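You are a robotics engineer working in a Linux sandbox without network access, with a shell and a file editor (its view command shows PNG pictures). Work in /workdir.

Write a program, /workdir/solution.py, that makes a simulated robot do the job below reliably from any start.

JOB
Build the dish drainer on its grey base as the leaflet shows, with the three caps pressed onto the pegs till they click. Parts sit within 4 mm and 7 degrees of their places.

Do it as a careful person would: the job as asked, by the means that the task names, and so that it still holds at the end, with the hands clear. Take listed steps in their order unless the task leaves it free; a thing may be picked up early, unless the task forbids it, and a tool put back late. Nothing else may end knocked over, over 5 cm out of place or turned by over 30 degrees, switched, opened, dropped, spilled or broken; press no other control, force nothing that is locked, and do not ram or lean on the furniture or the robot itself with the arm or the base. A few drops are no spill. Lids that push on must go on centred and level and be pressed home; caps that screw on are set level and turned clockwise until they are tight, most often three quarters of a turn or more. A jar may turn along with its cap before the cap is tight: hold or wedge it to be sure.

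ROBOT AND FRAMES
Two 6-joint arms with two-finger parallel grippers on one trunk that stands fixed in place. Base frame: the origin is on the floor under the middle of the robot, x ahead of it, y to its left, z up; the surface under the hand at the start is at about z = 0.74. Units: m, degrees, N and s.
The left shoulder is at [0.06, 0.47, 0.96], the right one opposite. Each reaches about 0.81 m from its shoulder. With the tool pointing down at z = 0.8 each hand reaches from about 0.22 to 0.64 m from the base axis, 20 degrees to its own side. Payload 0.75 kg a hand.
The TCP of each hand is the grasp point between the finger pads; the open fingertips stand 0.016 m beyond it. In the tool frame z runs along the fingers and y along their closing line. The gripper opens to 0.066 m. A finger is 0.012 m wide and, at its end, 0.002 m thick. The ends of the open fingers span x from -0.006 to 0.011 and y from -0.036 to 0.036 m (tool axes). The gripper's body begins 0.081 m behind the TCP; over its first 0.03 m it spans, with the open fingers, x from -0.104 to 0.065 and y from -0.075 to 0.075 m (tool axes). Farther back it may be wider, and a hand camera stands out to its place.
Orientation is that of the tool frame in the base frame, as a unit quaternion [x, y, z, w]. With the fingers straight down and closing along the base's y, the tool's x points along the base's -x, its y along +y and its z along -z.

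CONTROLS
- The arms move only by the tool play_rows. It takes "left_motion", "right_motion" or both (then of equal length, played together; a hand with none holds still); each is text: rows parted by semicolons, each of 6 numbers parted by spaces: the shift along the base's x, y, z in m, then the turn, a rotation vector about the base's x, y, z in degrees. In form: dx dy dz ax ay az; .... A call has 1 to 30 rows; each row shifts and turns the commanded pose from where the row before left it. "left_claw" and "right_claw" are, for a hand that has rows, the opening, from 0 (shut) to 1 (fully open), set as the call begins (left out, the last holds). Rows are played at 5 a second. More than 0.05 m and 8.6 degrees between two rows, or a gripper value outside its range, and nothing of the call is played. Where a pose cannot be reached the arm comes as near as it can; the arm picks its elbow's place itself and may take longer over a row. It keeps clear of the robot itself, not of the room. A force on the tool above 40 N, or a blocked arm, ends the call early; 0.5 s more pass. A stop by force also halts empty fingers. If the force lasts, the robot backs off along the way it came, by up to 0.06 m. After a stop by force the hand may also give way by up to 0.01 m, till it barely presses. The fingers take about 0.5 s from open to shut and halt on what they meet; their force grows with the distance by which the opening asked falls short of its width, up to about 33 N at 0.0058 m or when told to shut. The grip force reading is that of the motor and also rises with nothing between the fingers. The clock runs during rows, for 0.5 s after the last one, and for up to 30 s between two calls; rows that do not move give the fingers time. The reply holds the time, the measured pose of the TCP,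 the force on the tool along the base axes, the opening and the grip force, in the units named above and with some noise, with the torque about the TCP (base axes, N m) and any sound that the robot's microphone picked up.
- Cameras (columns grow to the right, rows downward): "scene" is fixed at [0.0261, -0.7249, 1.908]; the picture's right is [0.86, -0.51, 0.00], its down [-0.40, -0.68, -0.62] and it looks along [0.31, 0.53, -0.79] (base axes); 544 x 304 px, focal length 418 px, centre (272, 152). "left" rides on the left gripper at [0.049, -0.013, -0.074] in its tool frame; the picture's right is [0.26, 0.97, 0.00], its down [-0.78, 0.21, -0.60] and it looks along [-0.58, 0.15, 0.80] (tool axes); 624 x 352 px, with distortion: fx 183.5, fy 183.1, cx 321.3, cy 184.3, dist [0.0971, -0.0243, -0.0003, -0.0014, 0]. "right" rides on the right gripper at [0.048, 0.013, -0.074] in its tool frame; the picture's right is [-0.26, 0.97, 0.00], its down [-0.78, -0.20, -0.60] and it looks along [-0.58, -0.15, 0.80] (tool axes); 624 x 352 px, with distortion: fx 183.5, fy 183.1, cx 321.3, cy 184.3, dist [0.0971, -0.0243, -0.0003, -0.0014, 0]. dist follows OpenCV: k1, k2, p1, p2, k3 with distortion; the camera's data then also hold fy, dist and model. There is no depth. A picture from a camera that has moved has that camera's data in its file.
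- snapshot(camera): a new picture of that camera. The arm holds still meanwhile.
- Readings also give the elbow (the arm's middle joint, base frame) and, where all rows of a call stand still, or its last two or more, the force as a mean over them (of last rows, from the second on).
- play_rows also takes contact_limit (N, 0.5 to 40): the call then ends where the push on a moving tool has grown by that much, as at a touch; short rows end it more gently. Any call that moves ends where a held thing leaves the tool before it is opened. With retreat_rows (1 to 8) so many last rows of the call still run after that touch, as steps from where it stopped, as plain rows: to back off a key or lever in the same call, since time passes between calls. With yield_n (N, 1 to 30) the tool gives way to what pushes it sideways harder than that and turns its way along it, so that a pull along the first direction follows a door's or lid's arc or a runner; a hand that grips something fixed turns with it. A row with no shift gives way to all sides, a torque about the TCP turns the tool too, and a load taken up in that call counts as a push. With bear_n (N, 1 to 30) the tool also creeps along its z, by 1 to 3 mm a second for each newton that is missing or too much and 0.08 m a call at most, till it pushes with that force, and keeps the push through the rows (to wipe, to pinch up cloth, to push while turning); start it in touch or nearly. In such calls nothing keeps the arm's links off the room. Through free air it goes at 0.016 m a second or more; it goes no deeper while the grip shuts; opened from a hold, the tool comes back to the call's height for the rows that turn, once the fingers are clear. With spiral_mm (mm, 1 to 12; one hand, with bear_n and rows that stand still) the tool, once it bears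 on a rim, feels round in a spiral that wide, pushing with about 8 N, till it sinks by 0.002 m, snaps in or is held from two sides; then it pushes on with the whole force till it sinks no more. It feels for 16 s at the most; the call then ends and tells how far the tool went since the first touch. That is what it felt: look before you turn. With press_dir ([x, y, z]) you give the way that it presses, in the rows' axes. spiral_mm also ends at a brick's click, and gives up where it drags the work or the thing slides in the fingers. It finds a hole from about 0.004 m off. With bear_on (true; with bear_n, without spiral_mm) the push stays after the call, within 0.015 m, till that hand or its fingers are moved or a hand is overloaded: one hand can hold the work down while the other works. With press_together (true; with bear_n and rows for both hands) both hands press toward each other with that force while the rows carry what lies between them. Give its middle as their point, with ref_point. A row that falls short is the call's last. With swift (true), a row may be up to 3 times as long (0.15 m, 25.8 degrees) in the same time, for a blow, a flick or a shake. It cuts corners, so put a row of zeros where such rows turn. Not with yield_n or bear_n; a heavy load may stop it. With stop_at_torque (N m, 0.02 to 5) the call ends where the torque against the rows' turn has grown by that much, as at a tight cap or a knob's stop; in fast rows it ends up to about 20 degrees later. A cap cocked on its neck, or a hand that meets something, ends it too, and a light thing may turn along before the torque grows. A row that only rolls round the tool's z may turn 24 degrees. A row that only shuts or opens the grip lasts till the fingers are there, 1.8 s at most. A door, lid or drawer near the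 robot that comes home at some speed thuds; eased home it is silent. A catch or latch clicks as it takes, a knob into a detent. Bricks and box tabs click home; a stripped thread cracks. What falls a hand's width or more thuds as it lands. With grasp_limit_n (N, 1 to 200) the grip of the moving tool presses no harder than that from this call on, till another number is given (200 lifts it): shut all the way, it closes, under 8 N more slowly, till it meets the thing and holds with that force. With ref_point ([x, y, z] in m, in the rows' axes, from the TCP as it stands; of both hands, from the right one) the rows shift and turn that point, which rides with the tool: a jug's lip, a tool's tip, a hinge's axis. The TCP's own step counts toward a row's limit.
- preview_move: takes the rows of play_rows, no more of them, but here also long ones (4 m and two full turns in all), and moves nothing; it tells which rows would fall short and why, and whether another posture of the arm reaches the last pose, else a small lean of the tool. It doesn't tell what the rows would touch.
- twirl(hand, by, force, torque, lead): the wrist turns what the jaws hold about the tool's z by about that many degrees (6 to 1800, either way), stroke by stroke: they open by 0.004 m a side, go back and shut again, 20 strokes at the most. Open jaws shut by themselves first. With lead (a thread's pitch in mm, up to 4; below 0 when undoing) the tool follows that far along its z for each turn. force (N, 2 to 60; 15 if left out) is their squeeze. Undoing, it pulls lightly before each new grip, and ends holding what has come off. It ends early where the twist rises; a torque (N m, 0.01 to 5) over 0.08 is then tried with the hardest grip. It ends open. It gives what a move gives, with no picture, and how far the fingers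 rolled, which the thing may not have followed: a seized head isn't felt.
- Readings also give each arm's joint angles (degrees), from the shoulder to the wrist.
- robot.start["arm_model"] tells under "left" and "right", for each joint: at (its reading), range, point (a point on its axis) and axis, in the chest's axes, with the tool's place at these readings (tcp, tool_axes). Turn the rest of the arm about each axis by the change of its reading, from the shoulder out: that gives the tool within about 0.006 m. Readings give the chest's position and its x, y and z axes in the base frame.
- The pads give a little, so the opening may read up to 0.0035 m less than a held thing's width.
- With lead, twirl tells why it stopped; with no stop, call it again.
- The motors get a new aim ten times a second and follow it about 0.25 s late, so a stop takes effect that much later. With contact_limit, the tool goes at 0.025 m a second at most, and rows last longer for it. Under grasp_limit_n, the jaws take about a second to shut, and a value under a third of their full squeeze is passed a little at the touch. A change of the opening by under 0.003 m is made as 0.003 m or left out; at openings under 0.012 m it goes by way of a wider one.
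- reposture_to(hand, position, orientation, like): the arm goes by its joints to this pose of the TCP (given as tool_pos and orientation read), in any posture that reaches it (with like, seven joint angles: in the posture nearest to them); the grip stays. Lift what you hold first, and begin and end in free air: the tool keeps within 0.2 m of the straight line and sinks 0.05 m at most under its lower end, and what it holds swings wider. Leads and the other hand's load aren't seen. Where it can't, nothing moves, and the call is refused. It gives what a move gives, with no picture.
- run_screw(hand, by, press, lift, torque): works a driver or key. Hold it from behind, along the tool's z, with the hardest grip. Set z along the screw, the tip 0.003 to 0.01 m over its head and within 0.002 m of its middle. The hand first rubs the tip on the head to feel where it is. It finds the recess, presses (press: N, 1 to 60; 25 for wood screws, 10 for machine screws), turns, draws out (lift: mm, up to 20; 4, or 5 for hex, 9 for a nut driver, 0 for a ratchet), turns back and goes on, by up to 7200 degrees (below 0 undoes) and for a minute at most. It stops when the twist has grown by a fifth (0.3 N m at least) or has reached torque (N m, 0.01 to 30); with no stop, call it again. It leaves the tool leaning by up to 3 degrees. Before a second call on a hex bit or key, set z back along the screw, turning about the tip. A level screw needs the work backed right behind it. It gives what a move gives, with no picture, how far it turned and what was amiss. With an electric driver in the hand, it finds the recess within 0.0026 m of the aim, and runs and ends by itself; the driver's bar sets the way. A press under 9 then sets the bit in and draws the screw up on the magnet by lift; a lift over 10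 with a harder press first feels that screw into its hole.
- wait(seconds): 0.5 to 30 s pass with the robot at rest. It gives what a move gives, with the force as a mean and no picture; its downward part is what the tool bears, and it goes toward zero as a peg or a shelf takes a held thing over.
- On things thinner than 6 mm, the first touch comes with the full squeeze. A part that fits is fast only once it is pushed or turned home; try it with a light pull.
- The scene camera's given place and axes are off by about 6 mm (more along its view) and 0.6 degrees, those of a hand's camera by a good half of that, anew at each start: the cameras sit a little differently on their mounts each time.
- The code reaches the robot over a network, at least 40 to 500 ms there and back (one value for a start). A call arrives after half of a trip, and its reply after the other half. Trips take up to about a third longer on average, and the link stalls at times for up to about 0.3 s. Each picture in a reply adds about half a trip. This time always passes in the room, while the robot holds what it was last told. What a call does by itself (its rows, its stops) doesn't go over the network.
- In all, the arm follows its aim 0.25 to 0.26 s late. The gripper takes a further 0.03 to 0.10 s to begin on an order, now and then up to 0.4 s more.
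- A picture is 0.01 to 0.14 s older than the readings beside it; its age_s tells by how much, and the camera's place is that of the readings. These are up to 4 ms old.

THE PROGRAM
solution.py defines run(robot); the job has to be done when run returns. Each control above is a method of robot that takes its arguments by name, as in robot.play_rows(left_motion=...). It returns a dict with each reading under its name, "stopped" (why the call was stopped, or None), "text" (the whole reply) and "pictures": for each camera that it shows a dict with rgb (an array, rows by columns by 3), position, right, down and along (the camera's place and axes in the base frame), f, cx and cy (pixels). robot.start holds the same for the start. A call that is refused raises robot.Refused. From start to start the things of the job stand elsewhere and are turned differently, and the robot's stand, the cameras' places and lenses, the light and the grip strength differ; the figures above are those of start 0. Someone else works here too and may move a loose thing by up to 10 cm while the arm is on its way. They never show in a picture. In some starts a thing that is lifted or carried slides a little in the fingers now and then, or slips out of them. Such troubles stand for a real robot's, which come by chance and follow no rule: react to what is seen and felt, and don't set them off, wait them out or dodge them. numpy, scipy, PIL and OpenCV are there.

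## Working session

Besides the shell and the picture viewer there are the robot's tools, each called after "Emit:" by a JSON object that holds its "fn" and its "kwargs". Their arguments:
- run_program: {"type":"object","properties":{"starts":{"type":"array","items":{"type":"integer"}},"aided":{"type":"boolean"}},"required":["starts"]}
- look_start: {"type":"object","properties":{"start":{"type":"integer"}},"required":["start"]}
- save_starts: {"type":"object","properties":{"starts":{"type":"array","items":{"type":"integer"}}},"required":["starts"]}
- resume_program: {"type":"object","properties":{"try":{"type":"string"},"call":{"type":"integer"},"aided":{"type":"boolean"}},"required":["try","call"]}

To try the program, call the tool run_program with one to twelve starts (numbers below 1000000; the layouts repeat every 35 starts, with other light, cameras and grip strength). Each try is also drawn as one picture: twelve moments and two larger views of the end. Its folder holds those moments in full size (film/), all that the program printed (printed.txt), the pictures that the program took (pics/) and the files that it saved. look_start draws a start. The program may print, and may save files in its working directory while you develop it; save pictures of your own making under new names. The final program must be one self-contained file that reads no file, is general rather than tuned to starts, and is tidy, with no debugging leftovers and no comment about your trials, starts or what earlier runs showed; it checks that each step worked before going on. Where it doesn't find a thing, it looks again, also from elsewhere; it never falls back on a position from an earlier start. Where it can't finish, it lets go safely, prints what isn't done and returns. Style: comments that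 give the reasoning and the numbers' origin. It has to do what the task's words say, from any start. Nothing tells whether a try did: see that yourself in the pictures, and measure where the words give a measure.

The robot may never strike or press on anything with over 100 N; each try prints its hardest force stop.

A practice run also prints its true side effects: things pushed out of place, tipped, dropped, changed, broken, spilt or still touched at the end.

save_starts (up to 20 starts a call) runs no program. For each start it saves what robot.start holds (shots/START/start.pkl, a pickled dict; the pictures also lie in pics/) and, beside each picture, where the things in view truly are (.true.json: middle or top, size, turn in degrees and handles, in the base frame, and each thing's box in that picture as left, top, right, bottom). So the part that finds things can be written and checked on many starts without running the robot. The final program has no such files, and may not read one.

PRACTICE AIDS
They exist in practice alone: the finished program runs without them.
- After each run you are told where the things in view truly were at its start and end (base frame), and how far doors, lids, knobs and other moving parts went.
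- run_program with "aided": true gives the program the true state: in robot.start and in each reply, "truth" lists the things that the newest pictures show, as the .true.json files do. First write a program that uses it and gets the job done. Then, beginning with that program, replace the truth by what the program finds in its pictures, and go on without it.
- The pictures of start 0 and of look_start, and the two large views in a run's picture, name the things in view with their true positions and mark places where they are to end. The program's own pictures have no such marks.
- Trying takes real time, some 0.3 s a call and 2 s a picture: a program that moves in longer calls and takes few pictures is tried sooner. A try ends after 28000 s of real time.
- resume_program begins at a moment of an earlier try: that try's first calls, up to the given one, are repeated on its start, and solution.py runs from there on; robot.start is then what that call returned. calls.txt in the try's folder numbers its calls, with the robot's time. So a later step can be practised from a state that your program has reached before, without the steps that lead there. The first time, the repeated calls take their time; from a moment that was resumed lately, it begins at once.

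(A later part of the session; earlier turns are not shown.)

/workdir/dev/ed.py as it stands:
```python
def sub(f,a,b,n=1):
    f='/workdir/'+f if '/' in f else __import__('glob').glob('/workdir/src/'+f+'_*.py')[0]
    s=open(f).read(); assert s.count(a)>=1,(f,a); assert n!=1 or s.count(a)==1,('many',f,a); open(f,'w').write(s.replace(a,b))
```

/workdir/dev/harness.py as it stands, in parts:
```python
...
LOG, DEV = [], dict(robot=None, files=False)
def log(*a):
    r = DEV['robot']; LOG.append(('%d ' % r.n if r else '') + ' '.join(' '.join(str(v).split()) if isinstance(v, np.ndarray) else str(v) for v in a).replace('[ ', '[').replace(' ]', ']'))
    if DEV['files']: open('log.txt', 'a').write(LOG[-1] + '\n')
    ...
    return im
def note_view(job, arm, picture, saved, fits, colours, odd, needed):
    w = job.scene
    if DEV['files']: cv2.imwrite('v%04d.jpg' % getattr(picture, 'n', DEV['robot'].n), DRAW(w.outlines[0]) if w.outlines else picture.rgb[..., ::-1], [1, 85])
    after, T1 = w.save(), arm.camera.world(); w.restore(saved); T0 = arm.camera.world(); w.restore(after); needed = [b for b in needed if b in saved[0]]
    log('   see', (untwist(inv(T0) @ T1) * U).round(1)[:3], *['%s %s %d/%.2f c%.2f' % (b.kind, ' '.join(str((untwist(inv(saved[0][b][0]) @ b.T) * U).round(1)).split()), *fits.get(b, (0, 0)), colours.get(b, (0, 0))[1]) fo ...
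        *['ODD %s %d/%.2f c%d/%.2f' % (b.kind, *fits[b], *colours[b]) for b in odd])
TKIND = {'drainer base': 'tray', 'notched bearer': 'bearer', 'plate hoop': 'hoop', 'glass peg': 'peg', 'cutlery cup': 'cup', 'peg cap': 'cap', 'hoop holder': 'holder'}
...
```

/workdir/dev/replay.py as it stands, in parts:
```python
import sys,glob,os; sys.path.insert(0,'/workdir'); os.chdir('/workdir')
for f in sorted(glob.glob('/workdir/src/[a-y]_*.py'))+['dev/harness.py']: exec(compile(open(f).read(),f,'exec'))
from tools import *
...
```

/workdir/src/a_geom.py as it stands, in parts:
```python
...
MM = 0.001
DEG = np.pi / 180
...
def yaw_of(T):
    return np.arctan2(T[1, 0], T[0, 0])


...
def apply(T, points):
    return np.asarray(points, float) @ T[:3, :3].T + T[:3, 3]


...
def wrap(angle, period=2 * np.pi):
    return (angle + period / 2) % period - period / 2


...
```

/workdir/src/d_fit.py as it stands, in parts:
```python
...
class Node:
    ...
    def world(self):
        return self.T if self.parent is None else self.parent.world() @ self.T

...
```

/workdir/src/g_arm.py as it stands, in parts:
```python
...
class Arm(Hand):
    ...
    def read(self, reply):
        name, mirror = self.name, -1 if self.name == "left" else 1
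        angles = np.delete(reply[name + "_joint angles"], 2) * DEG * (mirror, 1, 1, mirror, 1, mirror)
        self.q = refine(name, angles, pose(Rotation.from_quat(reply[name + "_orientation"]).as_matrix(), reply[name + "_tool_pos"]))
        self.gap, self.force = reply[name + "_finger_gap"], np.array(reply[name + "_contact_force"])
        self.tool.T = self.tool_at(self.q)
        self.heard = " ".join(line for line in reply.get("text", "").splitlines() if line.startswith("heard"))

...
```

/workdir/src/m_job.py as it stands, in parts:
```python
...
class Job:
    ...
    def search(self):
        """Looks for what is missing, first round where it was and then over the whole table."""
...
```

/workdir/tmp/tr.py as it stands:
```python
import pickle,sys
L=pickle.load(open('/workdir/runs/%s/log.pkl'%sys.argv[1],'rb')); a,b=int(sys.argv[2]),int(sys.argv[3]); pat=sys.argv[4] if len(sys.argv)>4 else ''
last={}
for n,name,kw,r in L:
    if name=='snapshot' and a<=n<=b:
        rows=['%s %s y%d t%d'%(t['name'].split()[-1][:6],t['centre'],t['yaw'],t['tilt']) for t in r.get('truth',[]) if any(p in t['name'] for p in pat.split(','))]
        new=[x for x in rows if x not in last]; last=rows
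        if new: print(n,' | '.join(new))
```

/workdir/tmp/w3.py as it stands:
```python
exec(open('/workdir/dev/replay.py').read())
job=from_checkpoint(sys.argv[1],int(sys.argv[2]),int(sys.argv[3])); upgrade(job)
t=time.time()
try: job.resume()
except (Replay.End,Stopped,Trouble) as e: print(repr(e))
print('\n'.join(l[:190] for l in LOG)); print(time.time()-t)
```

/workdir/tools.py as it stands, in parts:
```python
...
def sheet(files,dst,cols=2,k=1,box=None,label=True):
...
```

View /workdir/tmp/s.png

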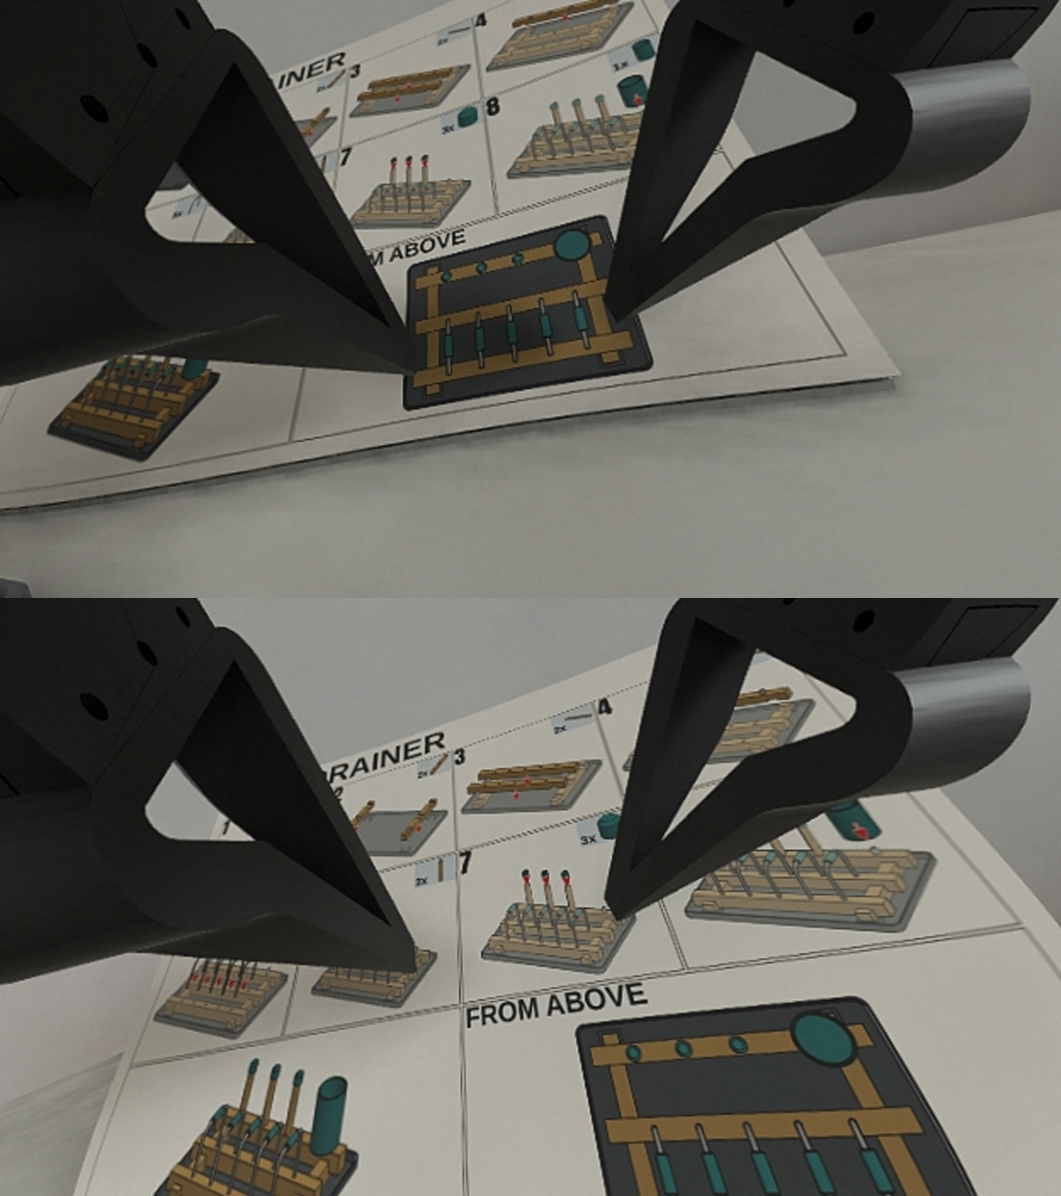

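```bash
cd /workdir/runs; for s in 47 48 49 50 51 52 53 54 55 71 78 81; do echo "== $s first drop at $(grep -m1 DROP 033_start$s/log.txt | cut -d' ' -f1)"; sed '/DROP/,$d' 033_start$s/log.txt | grep -B1 -E "TROUBLE|GIVEUP|CARRIER" | grep -v "^--" | cut -c1-190 | head -10; done
```

```text
== 47 first drop at 334
== 48 first drop at 
104   !! stopped in row 7 (right hand): the held thing left the tool; the commanded pose is now the measured one
104 TROUBLE stopped in row 7 (right hand): the held thing left the tool; the commanded pose is now the measured one
250    see [0.2 -0.3 -0.3] hoop rail [-0.1 0. 0.1 0. 0.1 0.] 34/0.64 c0.80 ODD bearer 11/0.22 c852/0.64
250 TROUBLE the bearer is not where it was
270    see [-0.1 -0.4 -0.2] hoop rail [-0.1 -0. -0. 0. 0.1 -0.] 34/0.65 c0.79 ODD bearer 15/0.26 c784/0.61
270 TROUBLE the bearer is not where it was
== 49 first drop at 477
184   END [-2.1 -0.7 -2.5 0.5 3.7 -0.1]
184 TROUBLE the bearer is not home
230   shut 0.0218 [0.9 -0.1 2.5 -0.1 0.3 -0.1]
232    CARRIER tray 17 of 32 -> 17 [-1.7 1.9 -0. 0. -0. 0.9]
252   END [-0.1 2.2 4.3 5.6 1.3 -0.3]
252 TROUBLE the hoop rail is not home
== 50 first drop at 488
37 TOW left [-0.057 -0.05 0.] reach 0.502 lean 10 q456 -9 49 45
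42    CARRIER tray 15 of 35 -> 21 [-21.7 1.2 0. 0. 0. 1.9]
42    WIDE [35.1 0.62] [-22.7 1.5 0. 0. 0. 1.4]
42 TROUBLE the tray is not where it was
139   down [-0.3 -0.6 -0.1] F [4.9 -9.3 -3.]
140    CARRIER tray 12 of 31 -> 21 [-1.4 -2.2 0. 0. 0. -0.]
231    see [-0.4 -0.1 -0.] hoop rail [-0. 0. -0. -0. -0. 0.] 44/0.88 c1.00
233    CARRIER tray 16 of 30 -> 18 [0.1 0.4 0. -0. -0. -0.1]
== 51 first drop at 420
44    see [0. -0. -0.1] tray [-0. -0. 0. 0. 0. 0.] 26/0.00 c0.07 ODD tray 26/0.00 c70800/0.07
44 TROUBLE the tray is not where it was
75   !! left hand out of reach, approached as far as the arm can: row 2 (row 2: the arm would meet the robot's body; short by 0.007 m and 1.0 degrees)
75 TROUBLE out of reach
== 52 first drop at 461
140   !! stopped in row 7 (left hand): the held thing left the tool; the commanded pose is now the measured one
140 TROUBLE stopped in row 7 (left hand): the held thing left the tool; the commanded pose is now the measured one
262    WIDE [42.9 0.95] [1. 0. -3. -0.1 -3.4 -0.1]
264    CARRIER holder 24 of 46 -> 24 [-0.1 -0.1 0. 0. 0. -0.1]
406    see [0.3 -0.2 -0.1] hoop [-0. -0. -0. -0. 0. 0.] 23/0.92 c0.93
408    CARRIER tray 15 of 34 -> 19 [2.5 3.9 -0. 0. -0. 1.5]
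== 53 first drop at 
44    see [0.1 -0.2 0.4] cap [0. 0. 0. -0. -0. -0.] 14/0.00 c0.00 ODD cap 14/0.00 c680/0.00
44 TROUBLE the cap is not where it was
132 route bearer inf
132 GIVEUP no way bearer
== 54 first drop at 519
360   plunge [0.1 -0.5 17.8] 0.9 1 [1.6 -3. 9.7] F [2.8 -2.3 3.9] sd [0.4 0.4] 
363    CARRIER tray 22 of 42 -> 39 [0.7 1.1 -0. 0. 0. -0.5]
== 55 first drop at 401
39    see [0.7 -1.2 -0.5] tray [-0. 0. 0. -0. 0. 0.] 55/0.91 c1.00
43    CARRIER tray 3 of 49 -> 5 [7.3 1.9 -0. 0. -0. 0.9]
43    see [0. -0.3 -0.2] tray [-0. -0. -0. 0. 0. -0.] 48/0.07 c0.74
46    CARRIER tray 6 of 40 -> 8 [15.4 1.1 -0. 0. -0. 2.6]
46    see [-0.2 -0.1 0.] tray [0. 0. -0. 0. 0. 0.] 40/0.15 c0.71
48 TROUBLE the tray's rim is not between the fingers
50 TOW right [-0.024 -0.025 0.] reach 0.504 lean 0 q456 0 57 -33
52    CARRIER tray 3 of 55 -> 6 [-1. 13.1 0. -0. -0. 3.4]
52    see [-0. -0.1 -0.1] tray [-0. 0. -0. 0. -0. -0.] 54/0.06 c0.76
57    CARRIER tray 2 of 48 -> 8 [9. 1.3 -0. 0. -0. 1.1]
== 71 first drop at 522
129   shut 0.0217 [-0.8 -0.1 0.5 -0. -0.2 0.]
131    CARRIER tray 18 of 36 -> 17 [0.1 0.6 0. -0. 0. 0.3]
165    see [0.1 0.1 0.3] hoop rail [0.1 -0. -0. 0. 0. -0.] 48/0.94 c1.00 ODD bearer 6/0.00 c68/0.65
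165 TROUBLE the bearer is not where it was
175    see [0.1 -0.1 -0.1]
175    CARRIER tray 18 of 35 -> 20 [0. 1.4 -0. -0. -0. 0.5]
177    see [0.1 0.3 0.3] hoop rail [-0.1 -0. -0. 0. 0. -0.] 49/0.95 c1.00 ODD bearer 9/0.29 c172/0.58
177 TROUBLE the bearer is not where it was
187    see [0.2 -0.1 -0.1]
187    CARRIER tray 18 of 35 -> 20 [-0.2 1.3 -0. -0. -0. 0.4]
== 78 first drop at 397
183   END [-0.6 2.2 4.2 6.8 1.1 -0.6]
183 TROUBLE the hoop rail is not home
== 81 first drop at 395
217   down [1.8 -0. 7.4] F [-8.3 9.1 17.6]
218    CARRIER tray 4 of 39 -> 14 [10. 3.1 -0. 0. -0. -0.4]
218   home [10.3 1.9 3.7]
222    CARRIER tray 29 of 96 -> 92 [-10.5 -2.5 0. 0. 0. 0.]
```

```bash
cd /workdir/runs; cat > ../tmp/st.py <<'E'
import sys,re,glob,collections
res=collections.defaultdict(list)
for f in sorted(glob.glob('/workdir/runs/%s*/log.txt'%sys.argv[1])):
    cur=None
    for l in open(f):
        w=l.split()
        if len(w)>1 and w[1]=='PLACE':
            kind=re.search(r'PLACE \w+ ([a-z ]+) \[',l).group(1); cur=[kind,f.split('start')[1].split('/')[0],int(w[0]),0,re.search(r'reach (\S+)',l).group(1)]; last=None
        elif cur and len(w)>1 and w[1]=='plunge':
            key=l.split('plunge')[1].split(']')[0]
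            if key!=last: cur[3]+=1
            last=key
        elif cur and len(w)>1 and w[1] in('END','TROUBLE'):
            if cur[3]: res[cur[0]].append('%d%s'%(cur[3],'' if w[1]=='END' else 'T')+('(%s@%d r%s)'%(cur[1],cur[2],cur[4]) if cur[3]>2 else ''))
            cur=None
for k,v in res.items(): print(k,' '.join(v))
E
python3 ../tmp/st.py 033
```

```text
bearer 1 1 1 1 5(49@69 r0.580) 1 1 4(50@82 r0.584) 1 1 1 1 1 1 1 1 1 1 1 1 2 1 1 1
hoop rail 1 1 2 1 1 1 2 1 1 1 1 1 1 1 1 1 1 1 1 1 1 2 1
peg rail 1 1 1 1 1 8(54@293 r0.588) 1 1 1 1
hoop 1 1 4(49@372 r0.579) 1 1 2 1 1 2 1 4(52@298 r0.519) 2 1 1 1 2 1 9(71@282 r0.563) 1 2 1 1 2 2 2
peg 1 1
```

```bash
cd /workdir; f(){ awk -v a=$2 -v b=$3 '$1>=a && $1<=b' runs/033_start$1/log.txt | grep -v -E "^[0-9]+ +(CK|route)" | cut -c1-${4:-170}; }; f 78 170 200; python3 tmp/tr.py 033_start78 170 200 "hoop rail,bearer"; echo; f 81 210 225;  python3 tmp/tr.py 033_start81 208 225 "peg rail,bearer,base"
```

```text
174   plunge [0.5 0.3 17.7] 0.7 1 [-0.9 -0.5 10.8] F [-0.4 0.7 1.6] sd [0.3 0.2] 
175   plunge [0.5 0.3 17.7] 0.7 1 [0.6 -1.5 6.8] F [-8.3 9.5 4.1] sd [0.3 0.2] 
176   down [0.3 -1.7 3.2] F [-1. 1.1 7.2]
177   down [0.2 -1.6 3.2] F [-4.4 4.9 10.4]
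178   down [0.3 -1.9 3.] F [-2.7 2.7 13.9]
179    see [0.2 0.1 0.1] hoop rail [0.3 -0.1 0.7 -0.1 -1.5 -0.1] 38/0.95 c1.00
179   home [0.9 -1.6 3.8]
183    see [-0.1 -0.1 0.1] hoop rail [-0.6 -1.1 1.3 0.3 0.2 -0.4] 35/0.50 c1.00
183    WIDE [35.4 0.95] [0. 3.4 2.9 6.5 1. -0.2]
183   END [-0.6 2.2 4.2 6.8 1.1 -0.6]
183 TROUBLE the hoop rail is not home
184 PICK left hoop rail [0.394 0.051 0.761] reach 0.487 lean 15 q456 8 42 -54
186    see [0.2 -0.2 -0.2] hoop rail [-0. 0.1 0.1 0.3 -0.1 -0.] 35/0.98 c1.00
189    see [-0. 0. -0.] hoop rail [-0. -0. -0.1 0. 0.1 0.] 38/0.98 c1.00
192    see [0. -0.5 0.4] hoop rail [-0. -0. -0. -0.1 0.1 -0.] 37/0.90 c1.00
197   shut 0.0218 [-0.1 0.1 0.7 -0.1 0. 0.1]
199    see [-0.1 0.1 -0.2] hoop rail [0.3 -0. -0.6 -0.1 -0.1 0.] 43/0.77 c1.00
199 PLACE left hoop rail [0.4 0.129 0.757] reach 0.451 lean 12 q456 13 41 -53
179 bearer [0.513, 0.044, 0.759] y175 t0 | bearer [0.273, 0.062, 0.759] y175 t0 | rail [0.393, 0.052, 0.775] y-5 t2 | rail [0.41, 0.338, 0.754] y-2 t0
183 rail [0.393, 0.053, 0.775] y-5 t7
199 bearer [0.512, 0.044, 0.759] y175 t0 | bearer [0.273, 0.063, 0.759] y176 t0 | rail [0.393, 0.055, 0.802] y-5 t6

210    see [-0.3 0. -0.1] hoop rail [0. 0. 0. 0. -0. 0.] 53/0.91 c0.99
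213   plunge [0.7 0.1 17.3] 0.9 0 [1. 1.1 11.2] F [1. -1.4 1.8] sd [0.5 0.4] 
214   plunge [0.7 0.1 17.3] 0.9 0 [1. 1.9 7.7] F [-3.3 4.5 5.9] sd [0.5 0.4] 
215   down [2. 0.7 8.] F [-6.2 7.1 13.4]
216   down [2. 0.4 7.9] F [-5.1 6.4 15.6]
217   down [1.8 -0. 7.4] F [-8.3 9.1 17.6]
218    CARRIER tray 4 of 39 -> 14 [10. 3.1 -0. 0. -0. -0.4]
218    see [-0. 0. -0.] hoop rail [0.1 0.1 -0. 0. -0.4 -0.] 50/0.80 c0.99
218    WIDE [50.38 0.91] [0.6 0.3 0.5 0.3 -0.2 0.1]
218   home [10.3 1.9 3.7]
222    CARRIER tray 29 of 96 -> 92 [-10.5 -2.5 0. 0. 0. 0.]
222    see [-0.1 -0.2 0.2] hoop rail [0.1 1.2 0.4 0.4 -0.2 0.2] 41/0.97 c0.99
222   END [0.1 1.1 0.4 0.5 -0.2 0.3]
222 PICK left peg rail [0.448 0.354 0.74] reach 0.478 lean 15 q456 -4 66 -13
208 base [0.37, 0.022, 0.75] y177 t0 | bearer [0.49, 0.016, 0.759] y-3 t0 | bearer [0.25, 0.028, 0.759] y-3 t0 | rail [0.438, 0.361, 0.761] y3 t0
218 bearer [0.49, 0.015, 0.759] y-3 t0 | bearer [0.251, 0.029, 0.759] y-3 t0
```

```bash
cd /workdir; f(){ awk -v a=$2 -v b=$3 '$1>=a && $1<=b' runs/033_start$1/log.txt | grep -v -E "^[0-9]+ +(CK|route|see)" | cut -c1-${4:-130}; }; f 54 293 365; python3 tmp/tr.py 033_start54 285 365 "peg rail,bearer,base" | cut -c1-200; echo; f 71 282 390; echo; f 49 69 130
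```

```text
293 PLACE left peg rail [0.504 -0.025 0.757] reach 0.588 lean 22 q456 -20 64 61
310   plunge [0.2 0.4 18.5] 0.6 3 [-0.7 0.6 10.6] F [-1.2 1.6 2.5] sd [0.4 0.4] 
311   plunge [0.2 0.4 18.5] 0.6 3 [0.8 -0.9 7.8] F [-4.1 5.3 3.4] sd [0.4 0.4] 
312   down [1.1 -1.1 7.8] F [0.3 1.4 9.]
313   down [1.9 -1.1 7.8] F [2.3 -0.6 11.6]
314   down [2.1 -1.3 7.7] F [-1.8 2.6 12.2]
315   home [1.3 -0.7 6.8]
326   plunge [-0.6 -0.1 17.9] 0.8 1 [0.6 -0.8 13.] F [-4.5 5.1 2.8] sd [0.4 0.4] 
343   plunge [-0.7 -0.8 19.5] 1.2 3 [-1.3 0.5 7.5] F [-9.6 7.1 1.7] sd [0.4 0.4] 
344   plunge [-0.7 -0.8 19.5] 1.2 3 [0.4 -1.2 6.6] F [-14.5 13.7 2.6] sd [0.4 0.4] 
345   down [-0. -3.4 7.1] F [1.3 -1.3 -2.6]
346   down [0.5 -3.8 7.1] F [-6.4 5.4 9.9]
347   down [0.7 -4.1 7.2] F [-3.3 3.6 11.6]
348   home [-0.2 -3.5 6.4]
359   plunge [0.1 -0.5 17.8] 0.9 1 [-0.1 -0.7 12.1] F [-4.9 5. 3.7] sd [0.4 0.4] 
360   plunge [0.1 -0.5 17.8] 0.9 1 [1.6 -3. 9.7] F [2.8 -2.3 3.9] sd [0.4 0.4] 
363    CARRIER tray 22 of 42 -> 39 [0.7 1.1 -0. 0. 0. -0.5]
286 base [0.429, -0.025, 0.75] y-94 t0 | bearer [0.438, 0.094, 0.759] y-94 t0 | bearer [0.42, -0.145, 0.759] y-94 t0 | rail [0.553, 0.308, 0.761] y1 t0
293 rail [0.551, 0.31, 0.785] y1 t1
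296 rail [0.499, -0.024, 0.819] y-94 t1
298 rail [0.506, -0.029, 0.806] y-94 t0
315 rail [0.506, -0.032, 0.786] y-95 t1
318 rail [0.507, -0.032, 0.82] y-95 t1
320 rail [0.504, -0.032, 0.806] y-94 t0
329 rail [0.505, -0.031, 0.818] y-94 t1
331 rail [0.506, -0.032, 0.808] y-94 t1
348 base [0.429, -0.026, 0.75] y-94 t0 | bearer [0.439, 0.094, 0.759] y-95 t0 | bearer [0.42, -0.145, 0.759] y-95 t0 | rail [0.505, -0.035, 0.785] y-94 t0
351 bearer [0.42, -0.145, 0.759] y-94 t0 | rail [0.507, -0.031, 0.819] y-94 t0
353 rail [0.504, -0.032, 0.803] y-94 t1
363 base [0.43, -0.026, 0.75] y-95 t0 | bearer [0.44, 0.093, 0.759] y-95 t0 | bearer [0.42, -0.146, 0.759] y-95 t0 | rail [0.504, -0.031, 0.818] y-94 t1
365 rail [0.507, -0.032, 0.809] y-95 t0

282 PLACE right hoop [0.373 0.102 0.768] reach 0.563 lean 29 q456 -6 48 -29
294   plunge [-0. 0.6 19.8] 0.6 1 [0.1 1.6 17.3] F [-6.6 -12.4 3.5] sd [0.8 1. 0.5 1.] 
302   plunge [0.7 0.4 19.4] 0.8 0 [1.8 2.4 17.3] F [5.1 6.1 6.6] sd [0.8 1. 0.5 1.] 
305    WIDE [21.17 1.] [-0.3 0. 1.5 -0.3 0.1 -0.1]
307   show [-0.007 0.021 0.] 1.35 1.26
313   plunge [-0.6 0.2 17.8] 0.7 0 [0.1 1.9 17.4] F [0.2 2.3 4.2] sd [0.9 1.2 0.5 1.2] 
318   show [-0.007 0.021 0.] 0.81 0.82
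330   plunge [0.6 0.6 19.] 1.0 2 [0.3 1.7 17.4] F [-4.3 -9.3 3.5] sd [0.6 0.8 0.4 0.8] 
335   show [-0.007 0.021 0.] 0.78 0.82
347   plunge [-0.3 2. 21.3] 1.1 2 [1.1 3.3 17.3] F [2.2 4.7 4.9] sd [0.6 0.8 0.4 0.8] 
355   plunge [-0. -1.1 19.2] 0.7 0 [0.7 0. 15.4] F [1.6 3.4 2.7] sd [0.6 0.8 0.4 0.8] 
363   plunge [1.4 0.6 19.5] 0.2 0 [1.5 1.6 17.4] F [0.4 0.6 6.] sd [0.6 0.8 0.4 0.8] 
368   show [0.007 0.021 0.] 0.75 0.73
380   plunge [-2.3 1. 20.1] 1.0 2 [-0.1 3.1 17.2] F [1.8 5.7 4.4] sd [0.5 0.7 0.3 0.7] 
388   plunge [0.8 -1.9 20.5] 0.4 0 [0.9 -1.6 11.8] F [1.5 3.2 2.2] sd [0.6 0.8 0.4 0.8] 
389   plunge [0.8 -1.9 20.5] 0.4 0 [1.1 -1.6 6.5] F [0.2 2.3 3.5] sd [0.6 0.8 0.4 0.8] 
390   down [0.8 -1. 0.1] F [-0.4 -4.3 6.1]

69 PLACE left bearer [0.511 0.041 0.746] reach 0.580 lean 15 q456 -15 68 -108
87   plunge [0.9 -0.7 11.3] 1.3 3 [0.9 -0.8 7.9] F [4.3 -1.3 5.7] sd [0.3 0.8] 
101   plunge [0. -0.6 11.6] 0.7 2 [1.2 -0.8 7.8] F [3. -1.5 2.3] sd [0.2 0.5] 
112   plunge [0.2 -0.4 9.8] 0.5 1 [0.7 -1.4 8.6] F [-2.9 1.6 2.1] sd [0.2 0.4] 
120   plunge [0.4 -0.3 10.7] 0.3 0 [0.3 -0.5 6.7] F [-8. 5.6 3.4] sd [0.2 0.4] 
121   plunge [0.4 -0.3 10.7] 0.3 0 [-0.6 -2.2 6.1] F [-10.4 7.8 7.2] sd [0.2 0.3] 
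```

```bash
cd /workdir; python3 - <<'E'
exec(open('/workdir/dev/ed.py').read())
sub('dev/harness.py',"*fits.get(b, (0, 0)), colours.get(b, (0, 0))[1]) for b in needed],","*fits.get(b, (0, 0)), colours.get(b, (0, 0))[1]) + versus(b) for b in needed], 'tray' + versus(w.tray),")
sub('dev/harness.py',"def note_view(",'''MIDDLE = dict(tray=10, bearer=13, hoop=49, peg=55, cap=9, cup=44.5, holder=12); MIDDLE['hoop rail'] = 14; MIDDLE['peg rail'] = 21.5
def versus(b):
    X = b.world(); c = apply(X, (0, 0, MIDDLE[b.kind] * MM)); ts = [t for t in DEV['robot'].truth if TKIND.get(t['name'], t['name']) == b.kind]
    if not ts: return ''
    t = min(ts, key=lambda t: np.linalg.norm(c - t['centre'])); d = (c - t['centre']) * 1000
    return ' T(%.0f %.0f %.0f y%.1f t%.0f)' % (*d, wrap(yaw_of(X) / DEG - t['yaw'], 90) * (b.kind not in ('peg', 'cap', 'cup')), np.arccos(np.clip(X[2, 2], -1, 1)) / DEG - t['tilt'])
def note_view(''')
E
export OMP_NUM_THREADS=1; ls runs/033_start49/ck00*; python3 tmp/w3.py 033_start49 57 125 | cut -c1-170 | tail -32
```

```text
runs/033_start49/ck0037.pkl
runs/033_start49/ck0059.pklTraceback (most recent call last):
  File "/workdir/tmp/w3.py", line 2, in <module>
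    job=from_checkpoint(sys.argv[1],int(sys.argv[2]),int(sys.argv[3])); upgrade(job)
  File "<string>", line 37, in from_checkpoint
FileNotFoundError: [Errno 2] No such file or directory: '/workdir/runs/033_start49/ck0057.pkl'
```

```bash
cd /workdir; export OMP_NUM_THREADS=1; python3 tmp/w3.py 033_start49 59 125 | grep -v plunge | cut -c1-170 | tail -22; python3 -c "
from tools import *
sheet(['runs/033_start49/v0072.jpg','runs/033_start49/v0074.jpg'],'tmp/s.png',cols=1,k=0.7)"; ls runs/033_start49/v007*
```

```text
End()
59 CK bearer t None
59 route bearer 5.3
59 PICK left bearer [0.441 0.618 0.74] reach 0.500 lean 15 q456 -1 70 -3
61    see [0.3 0.3 -0.4] bearer [-0. -0.1 0. 0. -0. -0.1] 62/0.93 c1.00 T(-4 8 -0 y0.8 t0) tray T(1 6 0 y-0.1 t0)
64    see [-0.1 0.1 0.2] bearer [-0. -0. -0. 0. 0. -0.] 42/0.93 c1.00 T(-4 8 -0 y0.8 t0) tray T(1 6 0 y-0.1 t0)
66    see [-0.3 0.1 -0.] bearer [-0. -0. -0. 0. -0. -0.] 45/0.83 c1.00 T(-4 8 -0 y0.8 t0) tray T(1 6 0 y-0.1 t0)
67   shut 0.019 [-0.3 0.7 -1.1 -0.2 0. 0.2]
69    see [-0. -0. -0.1] bearer [-0.2 0.1 0.1 0.1 0. -0.2] 44/0.86 c1.00 T(-4 7 1 y0.7 t0) tray T(1 6 0 y-0.1 t0)
69 PLACE left bearer [0.511 0.041 0.746] reach 0.580 lean 15 q456 -15 68 -108
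73    see [0.3 -0.1 0.4] bearer [0. 0.1 -0.1 0. -0.1 -0.] 44/0.88 c1.00 T(-1 7 0 y-0.1 t-1) tray T(1 5 0 y-0.2 t0)
75    see [0.1 -0.1 0.2] bearer [0. 0. -0.1 -0. -0. -0.] 44/0.95 c1.00 T(-1 8 -1 y-0.2 t0) tray T(1 5 0 y-0.1 t0)
90    see [0.2 -0. 0.3] bearer [-0. -0.1 -0.1 -0.1 -0.2 0.1] 44/0.88 c1.00 T(-1 6 -1 y-0.1 t0) tray T(1 6 0 y-0.1 t0)
92    see [-0. -0.2 -0.] bearer [0. 0. -0. -0. -0. 0.] 44/0.97 c1.00 T(-1 7 -1 y-0.0 t-0) tray T(1 6 0 y-0.0 t0)
104    see [0. -0.1 0.2] bearer [0.1 -0. -0.1 -0. -0.1 0.1] 44/0.93 c1.00 T(-1 7 -1 y-0.1 t-0) tray T(1 6 0 y-0.0 t0)
106    see [0.1 -0. 0.1] bearer [0. -0. 0. -0. -0. 0.] 44/0.93 c1.00 T(-1 7 -1 y-0.1 t-1) tray T(1 6 0 y-0.0 t0)
115    see [0.1 0. -0.] bearer [-0.1 -0. -0. -0. -0.1 0.] 44/0.91 c1.00 T(-1 7 -2 y0.4 t0) tray T(1 6 0 y-0.0 t0)
117    see [-0.1 -0.1 0.1] bearer [0. -0. -0. -0. -0. -0.] 44/0.94 c1.00 T(-1 6 -1 y0.0 t-1) tray T(1 6 0 y-0.0 t0)
124    see [0.2 0.1 0.] bearer [-0. -0.1 -0.2 -0. -0.3 0.1] 44/0.93 c1.00 T(-1 7 -1 y-0.1 t1) tray T(1 6 0 y-0.0 t0)
4.0459654331207275
runs/033_start49/v0073.jpg
runs/033_start49/v0075.jpg[ WARN:0@0.007] global loadsave.cpp:275 findDecoder imread_('runs/033_start49/v0072.jpg'): can't open/read file: check file path/integrity
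Traceback (most recent call last):
  File "<string>", line 3, in <module>
    sheet(['runs/033_start49/v0072.jpg','runs/033_start49/v0074.jpg'],'tmp/s.png',cols=1,k=0.7)
    ~~~~~^^^^^^^^^^^^^^^^^^^^^^^^^^^^^^^^^^^^^^^^^^^^^^^^^^^^^^^^^^^^^^^^^^^^^^^^^^^^^^^^^^^^^^
  File "/workdir/tools.py", line 11, in sheet
    if k!=1: im=cv2.resize(im,None,fx=k,fy=k,interpolation=cv2.INTER_CUBIC)
                ~~~~~~~~~~^^^^^^^^^^^^^^^^^^^^^^^^^^^^^^^^^^^^^^^^^^^^^^^^^
cv2.error: OpenCV(4.12.0) /io/opencv/modules/imgproc/src/resize.cpp:4208: error: (-215:Assertion failed) !ssize.empty() in function 'resize'
```

```bash
cd /workdir; python3 -c "
from tools import *
sheet(['runs/033_start49/v0075.jpg'],'tmp/s.png',cols=1,k=1)"
```

```text
(no output)
```

View /workdir/tmp/s.png

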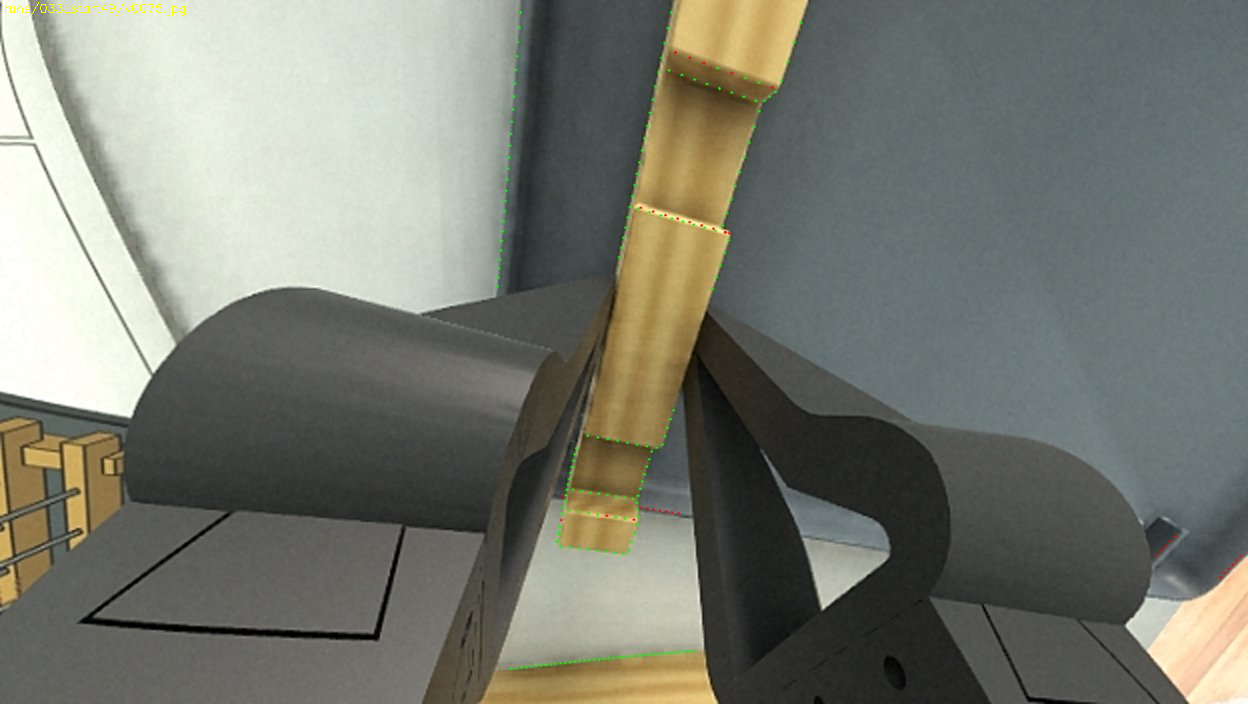

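```bash
cd /workdir; export OMP_NUM_THREADS=1; f(){ awk -v a=$2 -v b=$3 '$1>=a && $1<=b' runs/033_start$1/log.txt | grep -v -E "^[0-9]+ +(CK|route)" | cut -c1-${4:-130}; }; f 48 228 262; python3 tmp/tr.py 033_start48 228 255 "hoop rail,bearer" | cut -c1-200;  python3 -c "
from tools import *
sheet(['runs/033_start48/v0250.jpg','runs/033_start71/v0165.jpg'],'tmp/s.png',cols=1,k=.7)"
```

```text
228   plunge [-0.3 -0.5 17.6] 0.7 1 [-1.2 0.2 7.7] F [0.1 -1.5 6.9] sd [0.4 0.6] 
229   down [-0.2 -0.2 -0.2] F [-8.9 10.6 2.2]
230    see [0.1 -0. 0.1] hoop rail [-0.1 0. -0.1 -0. 0.4 0.] 30/0.75 c0.81 ODD bearer 11/0.30 c1128/0.70
230   home [-0. -0.2 -0.2]
234    see [0. -0. 0.1] hoop rail [0.6 0.4 0.2 -0.5 0.3 -0.1] 39/0.77 c0.88
234   END [0.7 0.4 0.2 -0.5 0.3 -0.1]
234 PICK left hoop rail [0.376 0.247 0.74] reach 0.367 lean 0 q456 0 37 -37
238    see [-0.1 -0.2 0.1] hoop rail [0. 0. -0. -0. 0. -0.] 48/0.98 c1.00 ODD peg rail 43/0.02 c9532/0.00
240    see [-0. 0. 0.1] hoop rail [-0. -0. 0. 0. 0. 0.] 35/0.98 c1.00 ODD peg rail 43/0.05 c15284/0.00
242    see [0.1 0.2 0.] hoop rail [-0. -0. 0. 0. 0. -0.] 36/0.96 c1.00 ODD peg rail 45/0.04 c23016/0.00
244   shut 0.0217 [0.8 -0. 0.3 0. -0.1 -0.4]
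246    see [0. -0. 0.1] hoop rail [0.3 0.1 0.2 -0. -0.1 0.2] 36/0.98 c1.00 ODD peg rail 39/0.05 c13328/0.00
246 PLACE left hoop rail [0.307 -0.035 0.757] reach 0.542 lean 0 q456 0 65 35
250    see [0.2 -0.3 -0.3] hoop rail [-0.1 0. 0.1 0. 0.1 0.] 34/0.64 c0.80 ODD bearer 11/0.22 c852/0.64
250 TROUBLE the bearer is not where it was
251 SEARCH False ('bearer', array([0.368, -0.163,  0.746])) ('peg rail', array([0.407, 0.296, 0.74]))
230 bearer [0.397, 0.072, 0.759] y-97 t0 | bearer [0.367, -0.166, 0.759] y83 t0 | rail [0.382, -0.047, 0.771] y-97 t0 | rail [0.375, 0.245, 0.754] y0 t0
234 bearer [0.368, -0.166, 0.759] y83 t0 | rail [0.383, -0.047, 0.771] y-97 t0
246 rail [0.375, 0.245, 0.781] y0 t0
250 rail [0.307, -0.035, 0.814] y-97 t0
254 rail [0.341, -0.093, 0.944] y-64 t16
```

View /workdir/tmp/s.png

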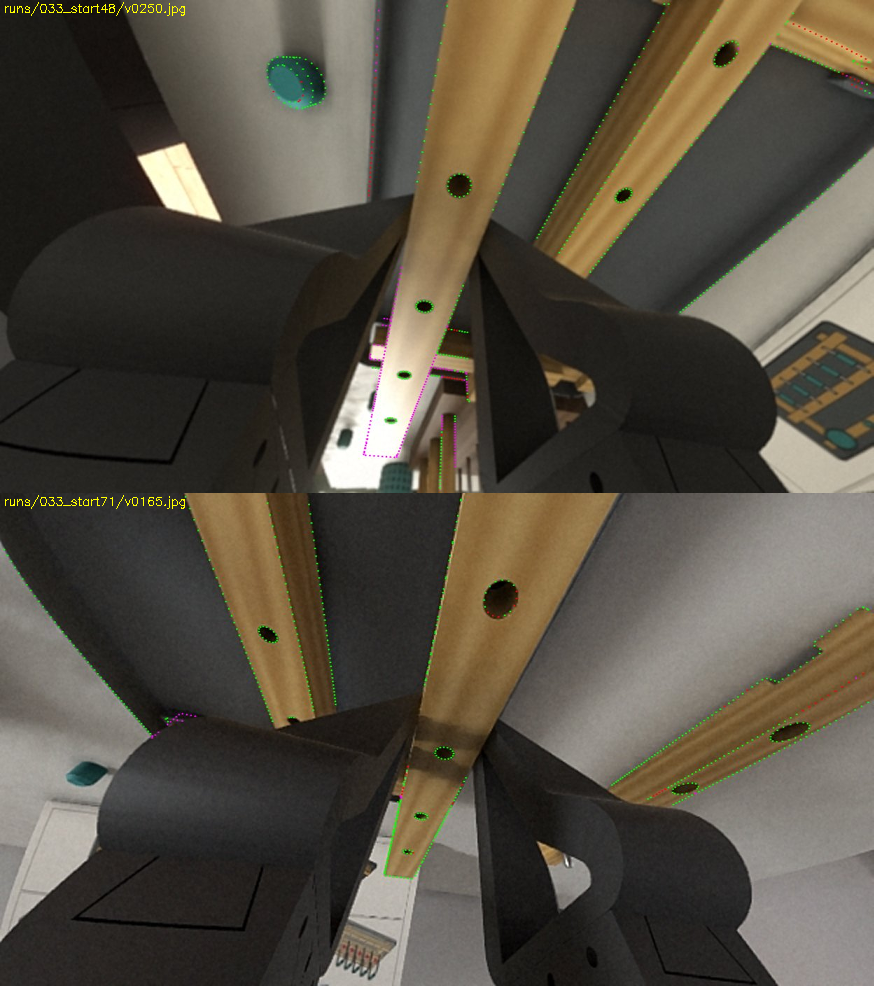

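```bash
cd /workdir; f(){ awk -v a=$2 -v b=$3 '$1>=a && $1<=b' runs/033_start$1/log.txt | grep -v -E "^[0-9]+ +(CK|see)" | cut -c1-${4:-150}; }; f 48 251 310 | head -40; echo; f 51 66 80 220; echo; f 53 37 133 | grep -v -E "plunge|down|shut"
```

```text
251 SEARCH False ('bearer', array([0.368, -0.163,  0.746])) ('peg rail', array([0.407, 0.296, 0.74]))
268 confirm peg rail [0.472 0.349 0.74]: 68 0.82 colour 0.99
268 confirm bearer [0.367 -0.165  0.745]: 31 0.87 colour 0.99
268 holes [[[-0.07, 0.09]]]
268   found peg rail [0.472 0.349 0.74] False
268   found bearer [0.367 -0.165 0.746] True
268 PLACE left hoop rail [0.307 -0.036 0.757] reach 0.542 lean 0 q456 0 65 35
270 TROUBLE the bearer is not where it was
271 SEARCH False ('bearer', array([0.367, -0.165,  0.746]))
280 confirm bearer [0.368 -0.165  0.747]: 40 0.87 colour 0.99
280   found bearer [0.368 -0.165 0.747] False
280 PLACE left hoop rail [0.382 0.17 0.74] reach 0.423 lean 0 q456 0 44 -45
286   down [0.9 -0. 1.3] F [1.2 0.7 6.5]
287   down [1.4 -0.5 1.3] F [-0.2 1.3 12.7]
288   down [1.4 -0.6 1.3] F [-3.2 3.6 15.]
292   END [0.5 -0.2 0.7 -0.1 0.3 -0.2]
292 route hoop rail 1.3
292 PICK left hoop rail [0.382 0.17 0.74] reach 0.411 lean 12 q456 15 35 -59
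302   shut 0.0218 [-0. -0.4 -0.2 -0. 0. 0.]
304 PLACE left hoop rail [0.307 -0.036 0.757] reach 0.529 lean 12 q456 -9 53 41
308 Traceback (most recent call last):
309 JUDGE BAD br0.4 br0.6 hl1.0 hl43.0 pl402.8 hp167.3 hp199.8 hp236.1 hp273.8 hp313.9 pg223.4 pg285.4 pg348.4 cp392.7 cp308.2 calls 309 t None cpu 70

75   !! left hand out of reach, approached as far as the arm can: row 2 (row 2: the arm would meet the robot's body; short by 0.007 m and 1.0 degrees)
75 TROUBLE out of reach
77 tray plan 50 [-0.023 0. 0.] 0 room 0.030
77 TOW left [-0.023 0. 0.] reach 0.509 lean 10 q456 -6 48 30

37 mount 1.00
37 mount 1.00
37 confirm tray [0.548 0.014 0.74]: 150 0.83 colour 0.71
37 confirm tray [0.558 0.013 0.74]: 141 0.82 colour 0.71
37 confirm tray [0.548 0.003 0.74]: 152 0.84 colour 0.71
37 confirm tray [0.557 0.002 0.74]: 141 0.84 colour 0.71
37 confirm holder [0.61  -0.311  0.74]: 397 0.93 colour 0.99
37 confirm hoop rail [0.539 0.282 0.74]: 90 0.54 colour 0.99
37 confirm hoop rail [0.537 0.348 0.74]: 76 0.79 colour 0.99
37 confirm hoop rail [0.538 0.283 0.74]: 92 0.67 colour 1.00
37 confirm peg rail [0.518 0.236 0.74]: 87 0.89 colour 1.00
37 confirm bearer [0.568 0.504 0.74]: 102 0.86 colour 1.00
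37 confirm bearer [0.476 0.398 0.74]: 104 0.90 colour 1.00
37 confirm cup [0.485 -0.51   0.74]: 58 0.76 colour 1.00
37 confirm cap [0.348 0.017 0.74]: 30 0.97 colour 1.00
37 confirm cap [0.448 -0.205  0.74]: 29 0.92 colour 0.99
37 confirm cap [0.37  -0.177  0.74]: 33 0.95 colour 0.99
37 holes [[[-0.02, -0.02], [0.27, 0.27], [0.28, 0.28]], [[0.24, -0.09], [0.05, 0.07], [0.05, 0.07]]]
37 tray plan 101 [-0.071 -0.05 0.] 0 room 0.051
37 PICK right cap [0.347 0.017 0.74] reach 0.529 lean 11 q456 0 49 -1
44 TROUBLE the cap is not where it was
45 SEARCH False ('cap', array([0.347, 0.017, 0.74]))
56 confirm cap [0.36  0.082 0.74]: 27 0.96 colour 0.99
56   found cap [0.36 0.082 0.74] False
56 tray plan 102 [-0.071 -0.05 0.] 0 room 0.051
56 PICK right cap [0.36 0.082 0.74] reach 0.559 lean 20 q456 -1 46 2
69 PLACE right cap [0.591 -0.518 0.74] reach 0.526 lean 20 q456 23 60 -100
73    WIDE [7.97 0.71] [0.2 -1.1 -3.4 -0.7 -0.9 -0.4]
81   END [0.3 0.8 1. -0. -0.1 0.]
81 TOW right [-0.071 -0.05 0.] reach 0.526 lean 10 q456 -10 55 58
91    WIDE [22.8 0.8] [-0.5 0.8 0. -0. 0. -0.]
99   tray at [0.489 -0.052] 171.80001284983396
99 route bearer inf
99 route bearer 2.1
99 PICK left bearer [0.567 0.504 0.74] reach 0.447 lean 12 q456 2 35 -7
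115 PLACE left bearer [0.37 -0.035 0.746] reach 0.547 lean 12 q456 -10 56 48
128   home [0.3 -0.2 -0.4]
132    WIDE [73. 0.86] [0.2 0.4 -0.2 0.8 -0.1 0.]
132   END [0.6 0.2 -0.3 1.1 0.1 0.3]
132 route bearer inf
132 GIVEUP no way bearer
133 JUDGE BAD br444.7 br0.6 hl289.3 hl339.0 pl326.3 hp125.5 hp168.3 hp212.0 hp256.1 hp300.0 pg282.7 pg347.5 pg412.5 cp537.1 cp267.7 calls 133 t None c
```

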